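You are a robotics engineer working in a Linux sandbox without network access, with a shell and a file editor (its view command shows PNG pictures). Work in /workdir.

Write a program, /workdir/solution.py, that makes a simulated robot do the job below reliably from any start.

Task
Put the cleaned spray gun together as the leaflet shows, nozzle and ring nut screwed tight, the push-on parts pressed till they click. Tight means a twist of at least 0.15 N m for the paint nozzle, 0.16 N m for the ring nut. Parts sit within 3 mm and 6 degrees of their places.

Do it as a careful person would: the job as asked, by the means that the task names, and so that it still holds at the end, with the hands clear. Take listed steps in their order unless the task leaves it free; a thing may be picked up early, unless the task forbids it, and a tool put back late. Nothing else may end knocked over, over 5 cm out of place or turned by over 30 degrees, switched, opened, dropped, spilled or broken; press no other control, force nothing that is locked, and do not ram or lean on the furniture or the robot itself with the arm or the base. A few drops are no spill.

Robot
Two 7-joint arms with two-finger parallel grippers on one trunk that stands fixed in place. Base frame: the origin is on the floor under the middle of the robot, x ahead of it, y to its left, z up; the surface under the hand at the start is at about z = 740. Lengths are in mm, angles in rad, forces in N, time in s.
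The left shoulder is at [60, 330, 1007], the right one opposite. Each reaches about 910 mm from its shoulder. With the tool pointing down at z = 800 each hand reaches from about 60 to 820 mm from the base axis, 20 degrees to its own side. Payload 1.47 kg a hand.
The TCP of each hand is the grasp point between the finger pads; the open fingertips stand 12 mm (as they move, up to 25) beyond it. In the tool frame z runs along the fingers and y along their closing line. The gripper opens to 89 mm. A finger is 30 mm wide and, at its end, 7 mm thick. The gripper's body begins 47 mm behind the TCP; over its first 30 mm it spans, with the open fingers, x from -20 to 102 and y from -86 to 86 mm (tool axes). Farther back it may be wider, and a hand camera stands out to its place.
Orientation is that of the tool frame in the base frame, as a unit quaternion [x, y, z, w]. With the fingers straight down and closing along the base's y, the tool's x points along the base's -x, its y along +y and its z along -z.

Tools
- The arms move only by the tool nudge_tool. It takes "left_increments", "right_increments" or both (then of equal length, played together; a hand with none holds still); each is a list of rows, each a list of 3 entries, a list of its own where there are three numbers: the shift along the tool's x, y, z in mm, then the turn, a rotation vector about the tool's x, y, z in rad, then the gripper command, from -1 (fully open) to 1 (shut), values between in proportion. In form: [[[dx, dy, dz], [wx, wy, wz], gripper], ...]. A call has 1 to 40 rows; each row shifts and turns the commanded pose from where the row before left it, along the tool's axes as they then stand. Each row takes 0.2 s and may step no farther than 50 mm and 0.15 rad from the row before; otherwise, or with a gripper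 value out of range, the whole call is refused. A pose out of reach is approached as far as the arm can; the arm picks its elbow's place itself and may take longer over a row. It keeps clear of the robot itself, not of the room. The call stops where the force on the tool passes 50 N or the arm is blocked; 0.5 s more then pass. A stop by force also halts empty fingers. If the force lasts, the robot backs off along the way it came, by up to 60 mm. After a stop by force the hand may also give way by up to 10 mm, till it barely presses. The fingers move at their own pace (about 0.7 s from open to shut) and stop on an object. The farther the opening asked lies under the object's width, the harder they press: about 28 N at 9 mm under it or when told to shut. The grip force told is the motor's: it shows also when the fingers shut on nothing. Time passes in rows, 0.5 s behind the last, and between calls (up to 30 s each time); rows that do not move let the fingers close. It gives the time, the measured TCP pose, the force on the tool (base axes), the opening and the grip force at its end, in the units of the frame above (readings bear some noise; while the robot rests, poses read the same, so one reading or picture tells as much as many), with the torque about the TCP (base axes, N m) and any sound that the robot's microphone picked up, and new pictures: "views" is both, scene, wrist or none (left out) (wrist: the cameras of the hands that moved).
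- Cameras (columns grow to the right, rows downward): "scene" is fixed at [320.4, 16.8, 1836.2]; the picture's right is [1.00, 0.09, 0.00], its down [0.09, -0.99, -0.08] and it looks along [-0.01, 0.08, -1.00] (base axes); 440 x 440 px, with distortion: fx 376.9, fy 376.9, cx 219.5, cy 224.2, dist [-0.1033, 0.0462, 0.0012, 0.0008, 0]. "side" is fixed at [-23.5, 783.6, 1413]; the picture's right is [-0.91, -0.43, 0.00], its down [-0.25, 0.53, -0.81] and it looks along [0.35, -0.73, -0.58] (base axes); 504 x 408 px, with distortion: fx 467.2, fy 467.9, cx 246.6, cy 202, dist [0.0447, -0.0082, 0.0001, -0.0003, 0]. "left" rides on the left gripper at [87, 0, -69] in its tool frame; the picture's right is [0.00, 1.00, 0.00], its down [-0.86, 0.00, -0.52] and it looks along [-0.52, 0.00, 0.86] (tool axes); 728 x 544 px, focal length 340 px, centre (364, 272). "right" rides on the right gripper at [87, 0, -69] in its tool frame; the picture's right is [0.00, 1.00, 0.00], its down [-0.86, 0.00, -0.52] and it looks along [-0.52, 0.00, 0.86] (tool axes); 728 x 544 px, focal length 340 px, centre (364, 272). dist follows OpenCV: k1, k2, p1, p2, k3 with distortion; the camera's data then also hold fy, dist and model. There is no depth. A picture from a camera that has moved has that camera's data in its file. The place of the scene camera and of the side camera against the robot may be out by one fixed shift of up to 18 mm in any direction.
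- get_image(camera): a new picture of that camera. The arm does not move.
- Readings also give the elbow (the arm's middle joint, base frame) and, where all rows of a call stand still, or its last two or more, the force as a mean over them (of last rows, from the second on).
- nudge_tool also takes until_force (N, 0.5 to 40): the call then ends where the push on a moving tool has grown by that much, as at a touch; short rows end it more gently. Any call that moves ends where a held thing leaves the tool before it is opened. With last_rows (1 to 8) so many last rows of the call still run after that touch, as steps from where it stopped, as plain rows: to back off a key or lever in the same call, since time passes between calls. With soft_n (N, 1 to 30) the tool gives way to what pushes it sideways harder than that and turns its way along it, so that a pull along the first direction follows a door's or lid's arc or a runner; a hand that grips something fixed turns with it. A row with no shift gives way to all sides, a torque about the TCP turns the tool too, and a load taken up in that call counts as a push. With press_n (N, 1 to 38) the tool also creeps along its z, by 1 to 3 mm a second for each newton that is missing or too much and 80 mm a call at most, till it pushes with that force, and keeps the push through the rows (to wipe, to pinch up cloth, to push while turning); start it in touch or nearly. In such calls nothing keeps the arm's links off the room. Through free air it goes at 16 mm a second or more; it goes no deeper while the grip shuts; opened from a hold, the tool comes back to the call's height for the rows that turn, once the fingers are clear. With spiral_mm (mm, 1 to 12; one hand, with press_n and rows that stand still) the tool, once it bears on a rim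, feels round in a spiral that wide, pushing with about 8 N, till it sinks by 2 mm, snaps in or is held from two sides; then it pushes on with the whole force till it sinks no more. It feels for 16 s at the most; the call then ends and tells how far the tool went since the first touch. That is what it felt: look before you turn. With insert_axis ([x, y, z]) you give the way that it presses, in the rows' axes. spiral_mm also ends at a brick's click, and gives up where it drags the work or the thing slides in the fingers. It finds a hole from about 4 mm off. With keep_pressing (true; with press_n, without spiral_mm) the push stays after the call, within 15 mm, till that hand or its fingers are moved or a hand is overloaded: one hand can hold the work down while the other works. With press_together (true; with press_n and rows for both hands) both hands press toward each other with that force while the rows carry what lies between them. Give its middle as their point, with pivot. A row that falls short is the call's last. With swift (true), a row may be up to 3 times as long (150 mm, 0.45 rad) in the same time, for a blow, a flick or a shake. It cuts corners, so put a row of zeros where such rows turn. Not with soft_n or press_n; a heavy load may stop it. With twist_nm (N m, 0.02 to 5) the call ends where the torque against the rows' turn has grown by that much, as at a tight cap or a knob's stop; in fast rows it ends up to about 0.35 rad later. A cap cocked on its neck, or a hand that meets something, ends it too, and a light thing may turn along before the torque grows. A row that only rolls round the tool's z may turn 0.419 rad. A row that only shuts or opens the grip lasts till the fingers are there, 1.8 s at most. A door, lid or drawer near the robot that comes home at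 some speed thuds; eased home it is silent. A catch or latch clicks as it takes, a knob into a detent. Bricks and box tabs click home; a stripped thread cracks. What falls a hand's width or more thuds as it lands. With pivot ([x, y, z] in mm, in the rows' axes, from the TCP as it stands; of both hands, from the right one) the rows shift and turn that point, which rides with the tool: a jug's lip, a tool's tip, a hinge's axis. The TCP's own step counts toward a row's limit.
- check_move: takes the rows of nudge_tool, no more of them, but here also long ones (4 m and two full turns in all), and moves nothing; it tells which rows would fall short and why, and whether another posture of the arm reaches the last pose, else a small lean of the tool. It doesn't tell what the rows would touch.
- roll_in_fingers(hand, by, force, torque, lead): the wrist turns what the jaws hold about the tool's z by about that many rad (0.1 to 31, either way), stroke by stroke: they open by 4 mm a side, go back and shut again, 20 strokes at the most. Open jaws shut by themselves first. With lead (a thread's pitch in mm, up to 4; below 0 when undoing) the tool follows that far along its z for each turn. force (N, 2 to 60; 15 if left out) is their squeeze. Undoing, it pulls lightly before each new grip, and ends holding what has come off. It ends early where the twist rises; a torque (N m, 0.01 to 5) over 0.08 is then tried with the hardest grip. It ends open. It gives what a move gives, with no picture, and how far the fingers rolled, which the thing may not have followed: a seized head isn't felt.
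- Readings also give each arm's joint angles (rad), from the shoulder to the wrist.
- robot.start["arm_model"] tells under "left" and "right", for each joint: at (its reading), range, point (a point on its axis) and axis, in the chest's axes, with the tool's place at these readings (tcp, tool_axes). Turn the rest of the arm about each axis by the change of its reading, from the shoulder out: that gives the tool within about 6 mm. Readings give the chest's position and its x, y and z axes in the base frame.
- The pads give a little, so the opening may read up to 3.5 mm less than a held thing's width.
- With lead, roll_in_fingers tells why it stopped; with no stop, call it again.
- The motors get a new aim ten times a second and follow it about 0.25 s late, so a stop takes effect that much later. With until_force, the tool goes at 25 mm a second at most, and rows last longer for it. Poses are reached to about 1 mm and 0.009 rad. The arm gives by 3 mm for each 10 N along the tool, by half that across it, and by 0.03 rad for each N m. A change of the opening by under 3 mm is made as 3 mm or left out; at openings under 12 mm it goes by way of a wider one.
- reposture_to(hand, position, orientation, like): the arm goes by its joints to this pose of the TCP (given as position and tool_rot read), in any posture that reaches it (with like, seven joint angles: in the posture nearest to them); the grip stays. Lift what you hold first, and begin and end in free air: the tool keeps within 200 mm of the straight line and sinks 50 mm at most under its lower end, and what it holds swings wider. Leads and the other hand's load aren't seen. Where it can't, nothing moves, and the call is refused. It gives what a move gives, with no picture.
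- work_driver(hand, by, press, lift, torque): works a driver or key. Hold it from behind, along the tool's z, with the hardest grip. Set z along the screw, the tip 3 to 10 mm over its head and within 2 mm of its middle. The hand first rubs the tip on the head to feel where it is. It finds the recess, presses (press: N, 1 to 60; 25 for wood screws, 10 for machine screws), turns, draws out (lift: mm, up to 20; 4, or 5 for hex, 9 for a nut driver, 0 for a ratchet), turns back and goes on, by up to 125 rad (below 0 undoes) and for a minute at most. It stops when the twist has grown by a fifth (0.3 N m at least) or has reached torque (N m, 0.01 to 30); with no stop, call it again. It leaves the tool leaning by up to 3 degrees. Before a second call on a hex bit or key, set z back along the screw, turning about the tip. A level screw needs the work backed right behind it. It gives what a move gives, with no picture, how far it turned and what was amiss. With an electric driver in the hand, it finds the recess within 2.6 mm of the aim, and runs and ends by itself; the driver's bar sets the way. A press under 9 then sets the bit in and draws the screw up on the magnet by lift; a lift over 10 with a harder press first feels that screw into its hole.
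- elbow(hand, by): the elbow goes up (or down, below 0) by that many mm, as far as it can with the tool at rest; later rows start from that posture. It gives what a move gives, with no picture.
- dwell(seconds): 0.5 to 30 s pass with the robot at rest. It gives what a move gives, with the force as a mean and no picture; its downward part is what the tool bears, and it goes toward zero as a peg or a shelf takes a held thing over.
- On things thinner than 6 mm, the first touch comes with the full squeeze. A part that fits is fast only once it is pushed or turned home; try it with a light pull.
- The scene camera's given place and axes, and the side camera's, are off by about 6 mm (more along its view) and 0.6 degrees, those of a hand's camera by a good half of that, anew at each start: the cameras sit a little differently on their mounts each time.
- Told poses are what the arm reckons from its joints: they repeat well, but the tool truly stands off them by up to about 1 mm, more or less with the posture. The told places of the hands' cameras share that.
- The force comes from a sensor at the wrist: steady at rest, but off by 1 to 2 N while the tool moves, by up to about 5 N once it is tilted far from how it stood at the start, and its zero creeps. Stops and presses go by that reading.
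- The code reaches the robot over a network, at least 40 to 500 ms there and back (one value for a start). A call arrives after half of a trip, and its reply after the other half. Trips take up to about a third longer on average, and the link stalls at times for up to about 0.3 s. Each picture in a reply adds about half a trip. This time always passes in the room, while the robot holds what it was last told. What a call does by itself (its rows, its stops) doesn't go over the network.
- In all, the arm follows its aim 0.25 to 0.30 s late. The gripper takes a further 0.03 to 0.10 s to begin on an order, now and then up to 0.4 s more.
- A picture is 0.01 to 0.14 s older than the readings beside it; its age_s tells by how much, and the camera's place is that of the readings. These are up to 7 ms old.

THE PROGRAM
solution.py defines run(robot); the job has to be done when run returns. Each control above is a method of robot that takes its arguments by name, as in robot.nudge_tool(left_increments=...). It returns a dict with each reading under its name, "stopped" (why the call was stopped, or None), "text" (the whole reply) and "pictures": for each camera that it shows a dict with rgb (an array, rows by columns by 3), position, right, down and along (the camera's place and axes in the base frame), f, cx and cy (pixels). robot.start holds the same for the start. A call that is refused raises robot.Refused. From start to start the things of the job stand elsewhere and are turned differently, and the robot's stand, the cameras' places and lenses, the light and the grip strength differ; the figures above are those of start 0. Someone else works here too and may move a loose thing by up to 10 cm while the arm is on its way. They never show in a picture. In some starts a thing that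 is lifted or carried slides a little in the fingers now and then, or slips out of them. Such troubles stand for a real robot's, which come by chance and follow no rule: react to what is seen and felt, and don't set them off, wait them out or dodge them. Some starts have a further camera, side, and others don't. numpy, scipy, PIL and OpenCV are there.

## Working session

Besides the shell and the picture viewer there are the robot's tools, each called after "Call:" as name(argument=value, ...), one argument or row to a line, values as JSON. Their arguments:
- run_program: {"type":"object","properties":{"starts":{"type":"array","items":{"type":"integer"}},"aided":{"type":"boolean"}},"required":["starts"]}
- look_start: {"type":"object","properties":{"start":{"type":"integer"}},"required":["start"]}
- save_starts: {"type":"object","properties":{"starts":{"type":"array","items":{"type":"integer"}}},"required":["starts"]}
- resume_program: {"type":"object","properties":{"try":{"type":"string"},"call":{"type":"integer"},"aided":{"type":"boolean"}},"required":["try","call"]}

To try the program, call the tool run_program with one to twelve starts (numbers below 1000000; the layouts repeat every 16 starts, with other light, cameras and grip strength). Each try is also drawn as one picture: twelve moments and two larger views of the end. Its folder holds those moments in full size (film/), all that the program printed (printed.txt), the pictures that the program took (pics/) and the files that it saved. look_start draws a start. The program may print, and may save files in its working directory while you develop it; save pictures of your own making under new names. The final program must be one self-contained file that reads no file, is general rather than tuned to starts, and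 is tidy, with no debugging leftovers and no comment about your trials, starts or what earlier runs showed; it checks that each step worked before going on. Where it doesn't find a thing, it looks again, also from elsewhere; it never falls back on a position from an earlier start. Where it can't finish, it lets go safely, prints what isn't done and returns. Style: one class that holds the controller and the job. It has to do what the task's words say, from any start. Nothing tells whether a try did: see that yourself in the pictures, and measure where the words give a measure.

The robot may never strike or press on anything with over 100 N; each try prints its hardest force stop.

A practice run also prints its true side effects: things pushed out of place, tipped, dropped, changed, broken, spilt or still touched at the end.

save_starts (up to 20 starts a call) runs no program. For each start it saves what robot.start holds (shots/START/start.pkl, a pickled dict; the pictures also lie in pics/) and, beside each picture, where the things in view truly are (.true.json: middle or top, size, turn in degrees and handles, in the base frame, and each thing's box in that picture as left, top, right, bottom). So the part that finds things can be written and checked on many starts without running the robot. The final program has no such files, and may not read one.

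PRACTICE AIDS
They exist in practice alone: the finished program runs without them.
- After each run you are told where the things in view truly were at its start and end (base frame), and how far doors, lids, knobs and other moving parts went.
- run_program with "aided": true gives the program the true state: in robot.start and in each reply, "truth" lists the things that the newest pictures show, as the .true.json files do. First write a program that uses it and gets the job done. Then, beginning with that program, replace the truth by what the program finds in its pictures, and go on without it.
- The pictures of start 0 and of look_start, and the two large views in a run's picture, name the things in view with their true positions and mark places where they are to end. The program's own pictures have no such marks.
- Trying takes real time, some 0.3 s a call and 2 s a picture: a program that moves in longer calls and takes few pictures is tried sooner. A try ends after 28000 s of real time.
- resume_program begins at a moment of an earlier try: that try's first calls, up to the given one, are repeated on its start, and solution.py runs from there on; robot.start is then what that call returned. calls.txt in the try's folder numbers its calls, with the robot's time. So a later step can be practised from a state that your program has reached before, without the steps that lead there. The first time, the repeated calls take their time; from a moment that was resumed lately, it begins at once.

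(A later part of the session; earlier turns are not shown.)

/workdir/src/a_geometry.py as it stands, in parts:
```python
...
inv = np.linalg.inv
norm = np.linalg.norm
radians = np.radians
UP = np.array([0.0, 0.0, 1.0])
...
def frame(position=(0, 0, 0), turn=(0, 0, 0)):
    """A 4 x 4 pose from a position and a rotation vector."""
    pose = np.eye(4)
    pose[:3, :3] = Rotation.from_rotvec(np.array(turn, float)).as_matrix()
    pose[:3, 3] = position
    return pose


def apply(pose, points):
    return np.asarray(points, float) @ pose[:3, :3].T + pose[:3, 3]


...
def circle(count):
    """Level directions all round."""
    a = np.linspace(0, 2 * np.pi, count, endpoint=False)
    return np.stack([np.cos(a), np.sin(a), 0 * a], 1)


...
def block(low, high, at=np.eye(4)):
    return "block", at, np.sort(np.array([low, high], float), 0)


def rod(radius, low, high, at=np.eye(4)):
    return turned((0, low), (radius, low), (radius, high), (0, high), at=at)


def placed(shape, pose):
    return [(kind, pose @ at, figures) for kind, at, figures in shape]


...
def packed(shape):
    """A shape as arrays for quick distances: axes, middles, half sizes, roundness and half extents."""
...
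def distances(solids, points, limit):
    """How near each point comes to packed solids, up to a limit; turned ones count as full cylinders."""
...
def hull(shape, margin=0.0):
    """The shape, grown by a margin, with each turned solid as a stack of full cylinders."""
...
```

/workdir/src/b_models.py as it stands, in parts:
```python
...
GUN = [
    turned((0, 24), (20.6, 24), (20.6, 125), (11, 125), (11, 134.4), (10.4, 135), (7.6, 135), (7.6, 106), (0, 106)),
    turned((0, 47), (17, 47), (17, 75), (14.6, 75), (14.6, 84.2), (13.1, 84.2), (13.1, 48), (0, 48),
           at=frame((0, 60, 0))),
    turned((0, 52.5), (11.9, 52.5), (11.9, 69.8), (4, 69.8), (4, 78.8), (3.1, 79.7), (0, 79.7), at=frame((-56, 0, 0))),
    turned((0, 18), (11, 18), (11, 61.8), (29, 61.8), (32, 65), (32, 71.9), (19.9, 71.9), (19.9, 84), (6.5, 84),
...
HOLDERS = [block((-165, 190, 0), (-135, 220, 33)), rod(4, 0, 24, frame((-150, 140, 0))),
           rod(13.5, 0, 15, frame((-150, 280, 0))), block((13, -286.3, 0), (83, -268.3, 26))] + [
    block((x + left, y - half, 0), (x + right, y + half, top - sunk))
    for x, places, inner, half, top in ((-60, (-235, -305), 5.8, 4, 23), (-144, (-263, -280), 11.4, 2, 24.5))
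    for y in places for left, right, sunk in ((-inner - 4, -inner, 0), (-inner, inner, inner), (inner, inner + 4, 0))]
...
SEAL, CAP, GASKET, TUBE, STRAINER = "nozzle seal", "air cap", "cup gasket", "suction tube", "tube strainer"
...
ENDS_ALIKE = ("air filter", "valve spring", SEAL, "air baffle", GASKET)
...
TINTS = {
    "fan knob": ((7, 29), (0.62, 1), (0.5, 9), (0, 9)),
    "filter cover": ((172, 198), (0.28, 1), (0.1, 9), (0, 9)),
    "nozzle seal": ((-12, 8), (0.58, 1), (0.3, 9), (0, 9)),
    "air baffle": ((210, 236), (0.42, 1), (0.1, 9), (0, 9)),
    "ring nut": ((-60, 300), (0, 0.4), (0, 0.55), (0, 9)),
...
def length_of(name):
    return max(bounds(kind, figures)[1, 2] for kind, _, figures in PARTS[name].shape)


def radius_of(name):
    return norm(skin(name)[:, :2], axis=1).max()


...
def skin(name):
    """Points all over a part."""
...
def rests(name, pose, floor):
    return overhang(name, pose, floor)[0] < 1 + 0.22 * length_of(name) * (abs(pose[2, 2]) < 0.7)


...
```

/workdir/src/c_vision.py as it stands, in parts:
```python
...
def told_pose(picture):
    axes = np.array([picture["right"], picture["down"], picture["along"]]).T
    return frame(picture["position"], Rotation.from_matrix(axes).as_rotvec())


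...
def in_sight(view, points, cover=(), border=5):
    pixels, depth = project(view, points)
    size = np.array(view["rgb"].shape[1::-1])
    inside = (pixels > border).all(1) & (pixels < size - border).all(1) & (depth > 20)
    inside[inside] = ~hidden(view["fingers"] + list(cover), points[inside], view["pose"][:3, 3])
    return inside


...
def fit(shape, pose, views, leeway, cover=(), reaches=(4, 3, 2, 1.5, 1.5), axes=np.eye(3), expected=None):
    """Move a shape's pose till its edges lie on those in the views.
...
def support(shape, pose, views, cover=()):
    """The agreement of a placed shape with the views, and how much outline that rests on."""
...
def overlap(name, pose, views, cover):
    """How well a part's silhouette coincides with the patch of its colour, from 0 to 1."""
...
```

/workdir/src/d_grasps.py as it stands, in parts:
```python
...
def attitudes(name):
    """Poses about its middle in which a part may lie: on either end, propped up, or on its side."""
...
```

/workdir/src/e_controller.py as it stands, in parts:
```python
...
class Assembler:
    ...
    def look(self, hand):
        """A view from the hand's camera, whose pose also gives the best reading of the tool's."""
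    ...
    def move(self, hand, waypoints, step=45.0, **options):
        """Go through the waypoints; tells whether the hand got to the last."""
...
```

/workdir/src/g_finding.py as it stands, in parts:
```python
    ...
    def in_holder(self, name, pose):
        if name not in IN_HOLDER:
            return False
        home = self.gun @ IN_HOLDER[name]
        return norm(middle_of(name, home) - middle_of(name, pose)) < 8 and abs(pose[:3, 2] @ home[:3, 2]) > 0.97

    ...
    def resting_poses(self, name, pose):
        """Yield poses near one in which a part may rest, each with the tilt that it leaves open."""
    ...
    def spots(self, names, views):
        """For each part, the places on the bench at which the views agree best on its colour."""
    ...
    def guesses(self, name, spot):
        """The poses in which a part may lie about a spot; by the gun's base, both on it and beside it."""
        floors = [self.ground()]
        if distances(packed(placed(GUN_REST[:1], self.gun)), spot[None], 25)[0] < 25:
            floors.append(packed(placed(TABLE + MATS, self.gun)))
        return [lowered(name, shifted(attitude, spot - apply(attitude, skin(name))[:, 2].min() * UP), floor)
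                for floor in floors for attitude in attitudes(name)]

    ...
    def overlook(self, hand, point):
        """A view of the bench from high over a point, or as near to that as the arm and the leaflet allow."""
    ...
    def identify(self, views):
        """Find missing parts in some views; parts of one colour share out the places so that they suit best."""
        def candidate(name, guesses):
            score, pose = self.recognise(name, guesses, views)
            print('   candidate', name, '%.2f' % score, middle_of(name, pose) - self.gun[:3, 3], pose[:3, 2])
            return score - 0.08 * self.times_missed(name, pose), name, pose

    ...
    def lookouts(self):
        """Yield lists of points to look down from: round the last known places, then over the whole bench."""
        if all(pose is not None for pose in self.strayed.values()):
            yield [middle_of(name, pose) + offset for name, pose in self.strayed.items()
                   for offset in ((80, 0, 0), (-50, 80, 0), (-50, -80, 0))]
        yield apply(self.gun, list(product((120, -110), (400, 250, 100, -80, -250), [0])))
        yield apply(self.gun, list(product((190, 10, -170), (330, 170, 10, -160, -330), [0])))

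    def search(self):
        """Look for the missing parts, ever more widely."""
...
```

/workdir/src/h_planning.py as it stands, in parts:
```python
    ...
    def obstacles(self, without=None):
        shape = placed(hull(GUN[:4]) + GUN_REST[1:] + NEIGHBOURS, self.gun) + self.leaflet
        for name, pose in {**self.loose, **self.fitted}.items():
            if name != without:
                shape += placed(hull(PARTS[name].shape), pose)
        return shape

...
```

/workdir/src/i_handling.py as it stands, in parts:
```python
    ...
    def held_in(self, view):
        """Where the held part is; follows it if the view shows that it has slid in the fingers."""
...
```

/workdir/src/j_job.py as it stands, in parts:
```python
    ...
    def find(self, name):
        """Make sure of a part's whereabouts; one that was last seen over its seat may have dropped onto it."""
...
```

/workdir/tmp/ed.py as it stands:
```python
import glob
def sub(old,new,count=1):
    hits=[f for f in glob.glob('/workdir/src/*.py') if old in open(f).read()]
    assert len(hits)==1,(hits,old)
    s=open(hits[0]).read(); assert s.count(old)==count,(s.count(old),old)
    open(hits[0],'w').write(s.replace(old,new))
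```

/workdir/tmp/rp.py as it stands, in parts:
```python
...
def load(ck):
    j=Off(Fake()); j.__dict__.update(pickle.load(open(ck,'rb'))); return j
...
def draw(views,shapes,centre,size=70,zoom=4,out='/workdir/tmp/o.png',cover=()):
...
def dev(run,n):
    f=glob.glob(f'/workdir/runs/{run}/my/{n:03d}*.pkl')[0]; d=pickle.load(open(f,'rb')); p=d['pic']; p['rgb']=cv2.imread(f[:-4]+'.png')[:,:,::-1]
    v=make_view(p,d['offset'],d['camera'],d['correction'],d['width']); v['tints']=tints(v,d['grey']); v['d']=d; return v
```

View /workdir/tmp/o.png

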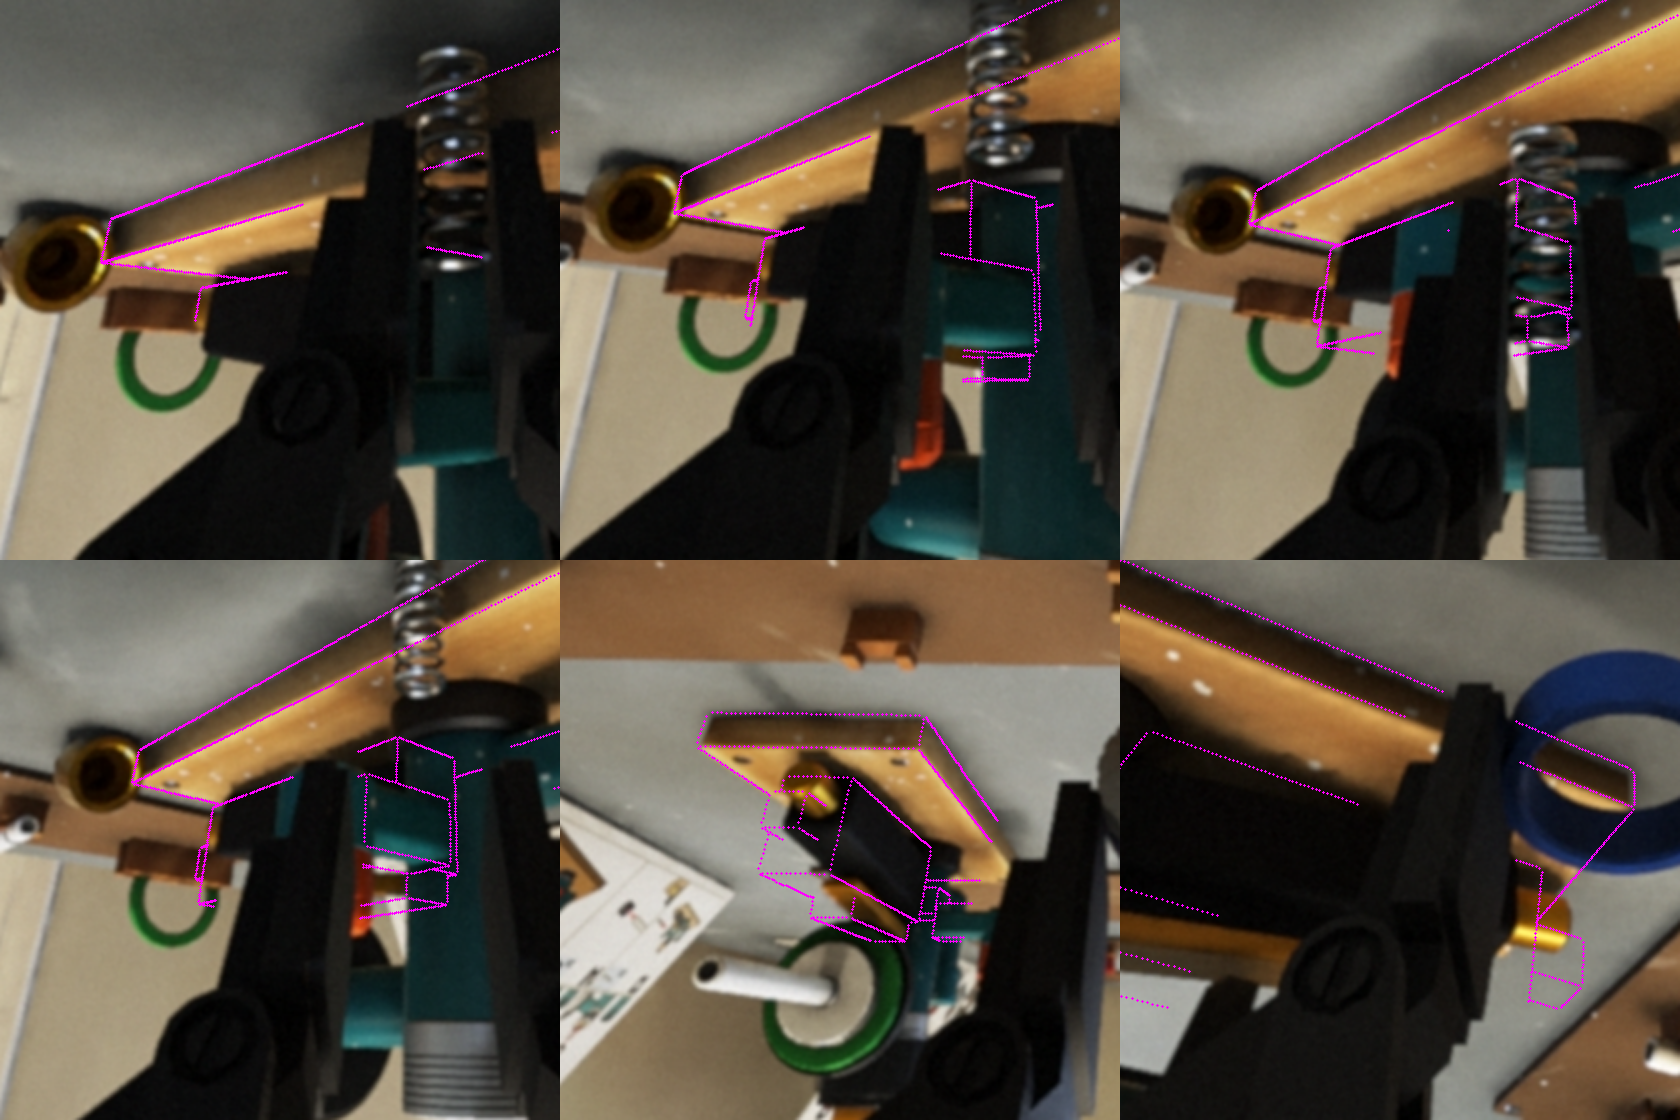

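```bash
cd /workdir && cat > tmp/t84.py <<'E'
exec(open('/workdir/tmp/rp.py').read())
V=[]
for R in ('076_start104','076_start101','076_start105'):
    j=load(f'/workdir/runs/{R}/my/ck_gasket.ck'); c=[]
    for f in sorted(glob.glob(f'/workdir/runs/{R}/my/*.pkl'))[20:]:
        d=pickle.load(open(f,'rb')); p=d['pic']; t=apply(j.gun,(0,-120,35)); e=np.array(p['position'])-t; q=-e@told_pose(p)[:3,:3]
        if q[2]>0 and abs(q[0]/q[2])<0.85 and abs(q[1]/q[2])<0.65 and norm(e)<330 and e[1]<60 and all(norm(e-x[2])>40 for x in c):
            v=dev(R,int(f.split('/')[-1][:3]))
            if in_sight(v,apply(j.gun,[(0,-150,30),(0,-130,40),(0,-90,50)])).all(): v['pose']=inv(j.gun)@v['pose']; v['fingers']=placed(v['fingers'],inv(j.gun)); c.append((round(np.degrees(np.arctan2(abs(e[0]),e[2]))),v,e))
    c.sort(key=lambda x:-x[0]); V+=[x[1] for x in c[:7]]; print([(x[0],x[2].round()) for x in c[:7]])
def model(p):
    z0,a,hw,hh,L,r,L2,dz,tw,t0,t1,tl,ta=p
    F=frame((0,0,z0),(a/100,0,0))
    return [block((-hw,-L,-hh),(hw,-19,hh),F),rod(r,L,L2,F@frame((0,0,dz),(np.pi/2,0,0))),block((-tw,-tl,t0),(tw,-19,t1),frame((0,0,65),(ta/100,0,0)))]
def sc(p,k=None):
    m=model(p); return sum(support(m[i:i+1],np.eye(4),V,GUN+m[:i]+m[i+1:])[0] for i in (range(3) if k is None else [k]))
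from scipy.optimize import minimize
best=None
for a,z0 in ((8,42),(12,46),(16,50),(20,55)):
    p=np.array([z0,a,13,15,136,6,152,0,8,-3,5,95,12.])
    for step in (3,2,1,1,0.5):
        for d in list(np.eye(13))+[np.eye(13)[0]+np.eye(13)[1]*0.75,np.eye(13)[0]+np.eye(13)[3],np.eye(13)[0]-np.eye(13)[3],np.eye(13)[0]+np.eye(13)[1]*0.75*2,np.eye(13)[9]+np.eye(13)[10]]:
            p=max([p,p+step*d,p-step*d],key=sc)
    print(p,[round(sc(p,k),2) for k in range(3)],flush=True)
    if best is None or sc(p)>sc(best): best=p
draw(V[0:3]+V[7:9]+V[14:15],[model(best)],(0,-110,40),size=93,zoom=3,cover=GUN)
E
cd tmp; time python3 t84.py
```

```text
[(70, array([-146., -277.,   54.])), (53, array([ -78., -106.,   58.])), (41, array([-79.,  34.,  92.])), (40, array([ -99., -102.,  121.])), (36, array([ 132., -157.,  180.])), (34, array([-98.,  18., 148.])), (25, array([ 86.,  16., 185.]))]
[(70, array([-145., -275.,   53.])), (42, array([105., -98., 118.])), (36, array([ 133., -158.,  179.])), (35, array([-120.,  -46.,  173.])), (32, array([-106.,   17.,  168.])), (30, array([ 104., -101.,  180.])), (28, array([-112.,   39.,  212.]))]
[(54, array([-173.,   38.,  125.])), (37, array([ 133., -156.,  179.])), (34, array([-115.,  -45.,  173.])), (25, array([ 84.,  18., 183.])), (23, array([119.,  41., 284.])), (20, array([ 85.,  41., 230.])), (17, array([ 74.,   5., 250.]))]
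[ 36.    6.5  12.5  16.  129.5   1.5 150.    5.5   5.5  -1.5   7.5  96.   12. ] [np.float64(0.42), np.float64(0.48), np.float64(0.44)]
[ 38.    9.   13.   16.  129.    6.5 151.   -0.5   8.    1.    4.5  95.5  12. ] [np.float64(0.44), np.float64(0.38), np.float64(0.6)]
[ 49.   16.   13.   13.  130.5   8.  150.5   1.    5.5  -1.5   7.5  96.   12. ] [np.float64(0.42), np.float64(0.48), np.float64(0.44)]
[ 51.5  18.5  14.   12.5 131.    8.  151.    2.5   8.    1.    4.5  95.5  12. ] [np.float64(0.39), np.float64(0.47), np.float64(0.6)]src:124: RuntimeWarning: invalid value encountered in divide

real	2m27.444s
user	2m26.785s
sys	0m0.776s
```

View /workdir/tmp/o.png

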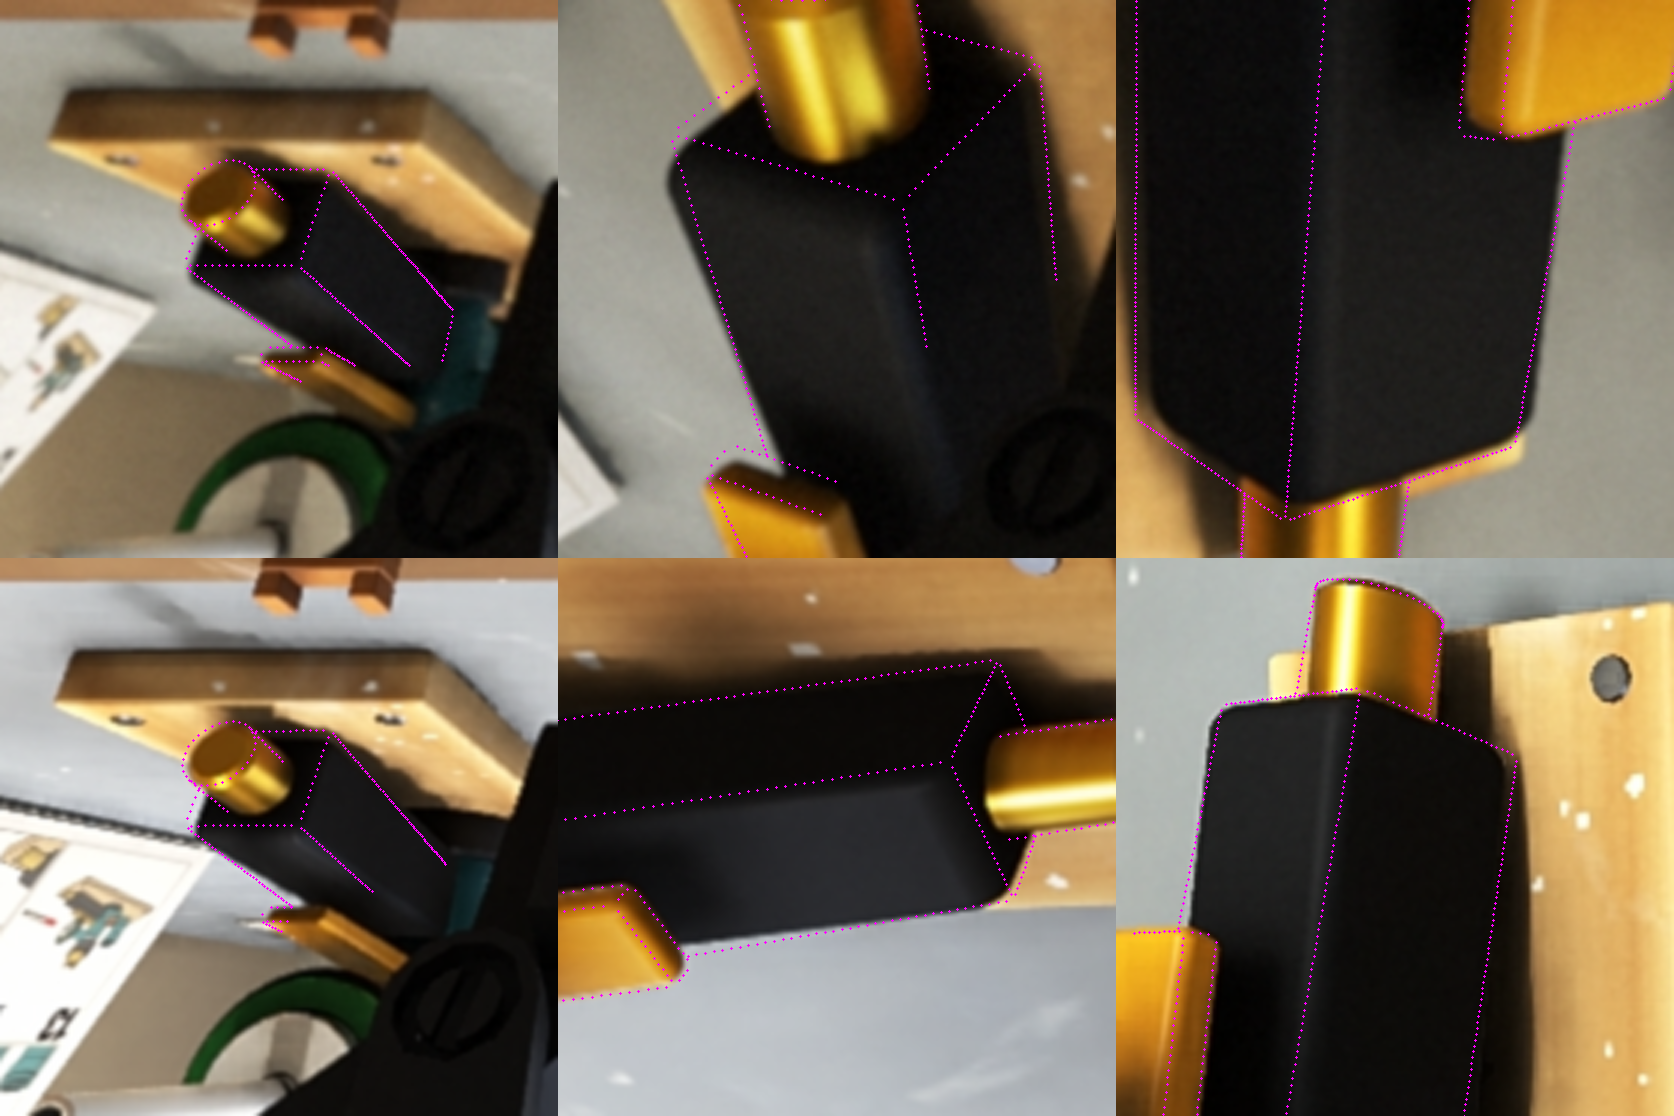

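```bash
cd /workdir && cp -r src src_bak9 && cat > tmp/e28.py <<'E'
from ed import sub
sub('''GUN_REST = [block((-45, -150, 0), (45, 100, 15)), block((-50, -8, 50), (-19, 8, 68)),
            block((-10, 19, 36), (10, 46, 51)), block((-14, -135, 22), (14, -19, 62)),
            block((-9, -95, 62), (9, -19, 72)), block((-7, -154, 35), (7, -135, 49))]
''','''HANDLE = frame((0, 0, 49.5), (0.16, 0, 0))
GUN_REST = [block((-45, -150, 0), (45, 100, 15)), block((-50, -8, 50), (-19, 8, 68)),
            block((-10, 19, 36), (10, 46, 51)), block((-13.5, -131, -14), (13.5, -19, 14), HANDLE),
            block((-8, -96, 0), (8, -19, 5), frame((0, 0, 65), (0.12, 0, 0))),
            rod(8, 131, 151, HANDLE @ frame(turn=(np.pi / 2, 0, 0)))]
''')
E
cd tmp && python3 e28.py && cat > t85.py <<'E'
exec(open('/workdir/tmp/rp.py').read())
R='076_start104'; j=load(f'/workdir/runs/{R}/my/ck_gasket.ck')
V=[dev(R,n) for n in (62,65,206,209,154,157)]
draw(V,[placed(hull(GUN[:4])+GUN_REST+[rod(24,15,24)],j.gun)],apply(j.gun,(0,0,50)),size=140,zoom=2)
E
python3 t85.py; cat ../src/g_finding.py | sed -n 1,5p
```

```text
    # ------------------------------------------------------------ finding the parts

    def cover(self, without=None):
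        """What may hide a part."""
```

View /workdir/tmp/o.png

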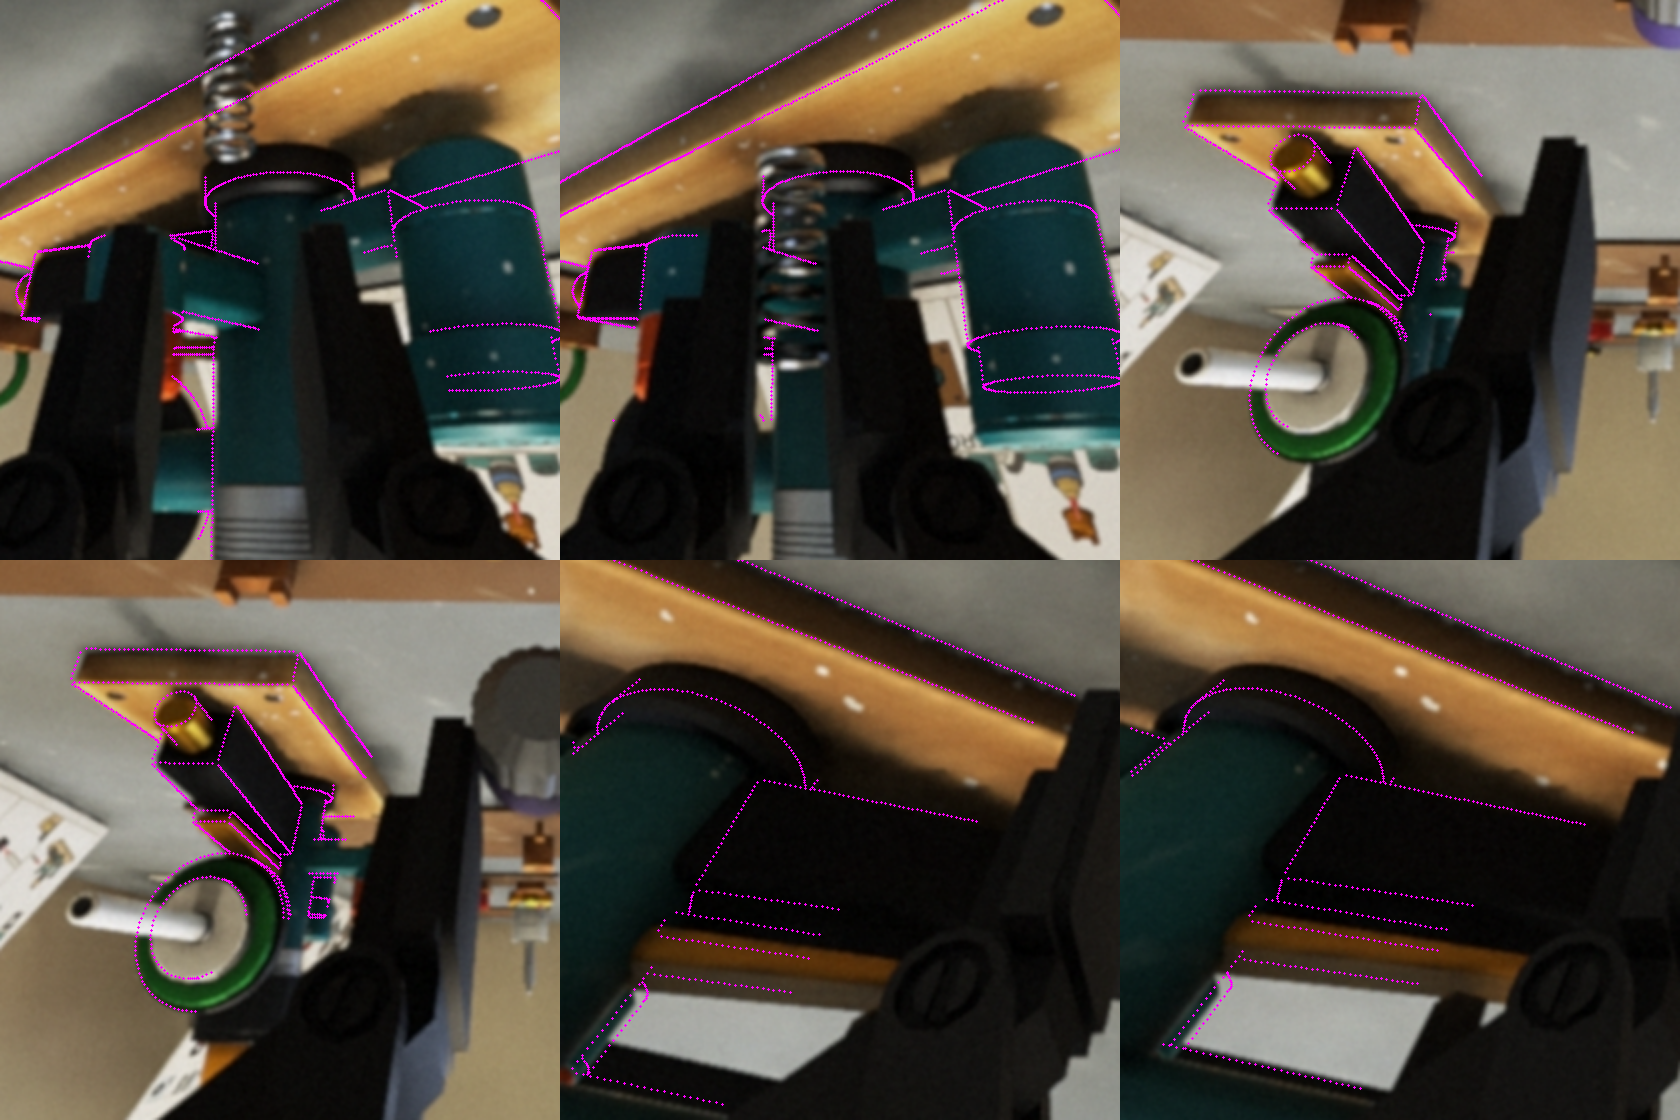

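```bash
cd /workdir && cat > tmp/e29.py <<'E'
from ed import sub
sub('''            block((-8, -96, 0), (8, -19, 5), frame((0, 0, 65), (0.12, 0, 0))),
            rod(8, 131, 151, HANDLE @ frame(turn=(np.pi / 2, 0, 0)))]
''','''            block((-8, -96, 0), (8, -19, 5), frame((0, 0, 70), (0.17, 0, 0))),
            rod(8, 131, 151, HANDLE @ frame(turn=(np.pi / 2, 0, 0))), rod(24, 15, 24),
            rod(17, 30, 47, frame((0, 60, 0)))]
''')
# insertion
sub("frame((0, 0, 105)), lead=30, guided=18,","frame((0, 0, 105)), lead=30, guided=12,")
sub('''        self.move(hand, [goal], 1.0, until_force=3 if name == SEAL else 7)
        self.held_in(self.look(hand))
''','''        self.move(hand, [goal], 1.0, until_force=3 if name == SEAL else 7)
        self.held_in(self.look(hand))
''')
# finding
sub('''@lru_cache(None)
def holds(''','''@lru_cache(None)
def leanings(name):
    """Poses about its middle in which a part may lean on something: with its axis any way."""
    step = 8 if name == TUBE else 15
    tilts = radians(np.arange(step, 91 if name in ENDS_ALIKE else 180, step))
    return [frame(turn=tilt * way) @ frame(-length_of(name) / 2 * UP)
            for tilt in tilts for way in circle(int(360 / step * np.sin(tilt)) + 2)]


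@lru_cache(None)
def holds(''')
sub('''        found = []
        for resting, tilt in self.resting_poses(name, pose):
            resting = fit(shape, resting, views, (4, 4, 0.1, tilt, tilt, 0.1), cover, (3, 2, 1.5))
            doubt = 0.03 * (tilt == 0.1 and abs(resting[2, 2]) > 0.8)
            doubt += 0.12 * (not rests(name, resting, floor) and not self.in_holder(name, resting))
''','''        found, props = [], packed(self.obstacles(name))
        for resting, tilt in self.resting_poses(name, pose):
            resting = fit(shape, resting, views, (4, 4, 0.1, tilt, tilt, 0.1), cover, (3, 2, 1.5))
            doubt = 0.03 * (tilt == 0.1 and abs(resting[2, 2]) > 0.8)
            if not rests(name, resting, floor) and not self.in_holder(name, resting):
                doubt += 0.05 if distances(props, apply(resting, skin(name)), 3).min() < 2.5 else 0.12
''')
sub('''    def guesses(self, name, spot):
        """The poses in which a part may lie about a spot; by the gun's base, both on it and beside it."""''','''    def guesses(self, name, spot, ways):
        """The poses of a part that lies in some ways about a spot; by the gun's base, both on it and beside it."""''')
sub('''                for floor in floors for attitude in attitudes(name)]''','''                for floor in floors for attitude in ways]''')
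sub('''        for guess, _ in sorted(swept, key=lambda item: -item[1])[:3] + swept[:1]:
''','''        best = sorted(swept, key=lambda item: -item[1])[:20]
        best[3:] = sorted(best[3:], key=lambda item: -item[1] - overlap(name, item[0], views, cover) / 2)
        for guess, _ in best[:5] + swept[:1] * (len(swept) > 5):
''')
sub('''    def watch(self, view, point):
        """See that the loose parts round a point are still in their places."""
''','''    def moved_parts(self, view, point):
        """The loose parts round a point that a view doesn't show in their places; they now count as missing."""
''')
sub('''        if moved:
            self.strayed.update({name: self.loose.pop(name) for name in moved})
            self.doubted += moved
            self.search()
''','''        self.strayed.update({name: self.loose.pop(name) for name in moved})
        self.doubted += moved
        return moved

    def watch(self, view, point):
        """Break off if a part round a point has been moved."""
        if self.moved_parts(view, point):
''')
sub('''        def merit(choice):''','''        def candidates(name, spots):
            found = [item for item in unmoved if item[1] == name]
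            found += [candidate(name, self.guesses(name, spot, attitudes(name))) for spot in spots]
            if self.strayed[name] is not None and all(score < 0.85 for score, _, _ in found):
                props = packed(self.obstacles(name) + placed(HOLDERS + GUN_REST[:1], self.gun))
                near = distances(props, spots, 99) < np.hypot(radius_of(name), length_of(name) / 2) + 5
                found += [candidate(name, self.guesses(name, spot, leanings(name))) for spot in spots[near][:3]]
            return found

        def merit(choice):''')
sub('''                options = [[(0.45, name, None)] + [item for item in unmoved if item[1] == name]
                           + [candidate(name, self.guesses(name, spot)) for spot in spots[name]]
                           for name in names if TINTS[name] == tint]
''','''                options = [[(0.45, name, None)] + candidates(name, spots[name])
                           for name in names if TINTS[name] == tint]
''')
sub('''        """Look for the missing parts, ever more widely."""
        for points in self.lookouts():
            if not self.strayed:
                return
            order = sorted(points, key=lambda point: point[1], reverse=self.hand == "left")
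            self.identify([self.overlook("left" if point[1] > 120 else "right" if point[1] < -120 else self.hand, point)
                           for point in order])
''','''        """Look for the missing parts, ever more widely, and for those that they may have knocked aside."""
        for points in self.lookouts():
            if not self.strayed:
                break
            views = []
            for point in sorted(points, key=lambda point: point[1], reverse=self.hand == "left"):
                hand = "left" if point[1] > 120 else "right" if point[1] < -120 else self.hand
                views.append(self.overlook(hand, point))
                self.moved_parts(views[-1], point)
            self.identify(views)
        self.sought = set(self.strayed)
''')
sub('''        self.doubted = []       # the parts''','''        self.sought = set()     # those of them that the last search didn't find
        self.doubted = []       # the parts''')
sub('''                elif name in self.strayed:
                    self.find(name)''','''                elif name in self.strayed or set(self.strayed) - self.sought:
                    self.find(name)''')
E
cd tmp && python3 e29.py; grep -n "def distances" -A8 ../src/a_geometry.py | head -12; sed -n '/def pick(self/,/def close_on/p' ../src/i_handling.py; sed -n '/def insert/,/def push/p' ../src/i_handling.py
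```

```text
213:def distances(solids, points, limit):
214-    """How near each point comes to packed solids, up to a limit; turned ones count as full cylinders."""
215-    axes, middles, halves, rounded, extents = solids
216-    points = np.ascontiguousarray(points.T)
217-    low, high = points.min(1) - limit, points.max(1) + limit
218-    nearest = np.full(points.shape[1], float(limit))
219-    for i in np.flatnonzero(((middles + extents > low) & (middles - extents < high)).all(1)):
220-        gaps = abs(axes[i].T @ (points - middles[i][:, None]))
221-        if rounded[i]:
    def pick(self, name):
        """Take a loose part, if need be in a hold that only serves to lay it down another way."""
        part, pose = PARTS[name], self.loose[name]
        free = not self.in_holder(name, pose) and not self.over_its_seat(name, pose)
        plan = None if free and self.times_missed(name, pose) == 2 else self.plan_pick(name)
        if plan is None and free:
            return self.drag_out(name)
        if plan is None:
            self.miss(name, pose)
            raise Setback("there is no way to take it")
        hand, tool, held, direct = plan
        self.loose[name] = tool @ held
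        by_ends = abs(held[1, 2]) > 0.7
        width = (length_of(name) if by_ends else part.width) + 10
        lift = self.lift(name, tool, self.loose[name], packed(self.obstacles(name) + self.floor()))[1]
        if self.over_its_seat(name, self.loose[name]):
            self.take_over(hand)
            self.grip(hand, width)
            self.go(hand, self.route(hand, backed(tool, HOVER)) + [backed(tool, 20)])
        else:
            tool = self.approach(hand, name, tool, width)
        if name == GASKET and free and by_ends:    # it sags on its rim
            tool = backed(tool, -1.2 * (1 + self.times_missed(name, pose)))
        if not self.move(hand, [tool], 4, until_force=3):
            self.miss(name, self.loose[name])
            raise Setback("the fingers met something")
        if name == GASKET and not by_ends:    # lying flat, it holds only if its whole wall is gripped
            self.touch_down(hand, 0.4)
        self.close_on(hand, name, held)
        self.tries = 3 * direct
        if not self.move(hand, [shifted(self.aim[hand], by) for by in lift], 3 if name == SEAL else 12):
            raise Setback("it can't be lifted")
        self.held_in(self.look(hand))

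    def touch_down(self, hand, spare):
        """Lower the fingertips till they meet the bench, and lift them again by a little."""
        self.move(hand, [shifted(self.aim[hand], -7 * UP)], 0.6, until_force=2)
        self.look(hand)
        self.move(hand, [shifted(self.aim[hand], spare * UP)])

    def drag_out(self, name):
        """Draw a part that can't be gripped where it lies into the open, with the fingertips on top of it."""
        points = apply(self.loose[name], skin(name))
        crest = points[points[:, 2] > points[:, 2].max() - 1]
        top = (crest.mean(0) + crest[distances(packed(self.obstacles(name)), crest, 90).argmax()]) / 2
        cost, hand, tool = self.from_above(HANDS, name, top, 0, leans=np.vstack([0 * UP, 0.45 * circle(8)]))
        by = self.way_out(name, tool) if cost < 50 else None
        if by is not None:
            tool = shifted(tool, (self.approach(hand, name, tool, 0) - tool)[:3, 3])
        pose = self.loose[name]
        self.miss(name, pose)
        if by is None:
            raise Setback("there is no way to take it")
        if not self.move(hand, [shifted(tool, 4 * UP), shifted(tool, -np.ptp(points[:, 2]) * UP)], 1.5, until_force=2):
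            self.shift(hand, -2 * UP)
            print('   pressing', self.force(hand), self.aim[hand][2, 3] - tool[2, 3], by)
            self.move(hand, [shifted(self.aim[hand], by)], 3, until_force=15)
            self.strayed[name] = shifted(pose, by)
        self.move(hand, [backed(self.aim[hand], 6), backed(self.aim[hand], RETREAT)], 5)

    def close_on(self, hand, name, held):
    def insert(self, hand, seat):
        """Lead the held part in till it bears, feeling for the way where it lands on a rim; tells whether it is in."""
        name, part, axis = self.hold.name, PARTS[self.hold.name], seat[:3, 2]
        goal = shifted(self.aim[hand], (part.short - 2 - self.height(hand, seat)) * axis)
        self.move(hand, [goal], 1.0, until_force=3 if name == SEAL else 7)
        self.held_in(self.look(hand))
        if self.height(hand, seat) > part.guided:
            self.call("nudge_tool", **{hand + "_increments": self.rows(hand, [np.eye(4)] * 3)}, press_n=10,
                      spiral_mm=4, insert_axis=(-axis @ self.aim[hand][:3, :3]).tolist())
            pose = self.held_in(self.look(hand))
            if name == TUBE:
                self.move(hand, [onto(pose, frame(pose[:3, 3], turn_of(seat))) @ self.aim[hand]], 2)
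        print('   inserted to %.1f of' % self.height(hand, seat), part.guided, self.force(hand))
        return self.height(hand, seat) <= part.guided

    def push(self, hand, way, force):
```

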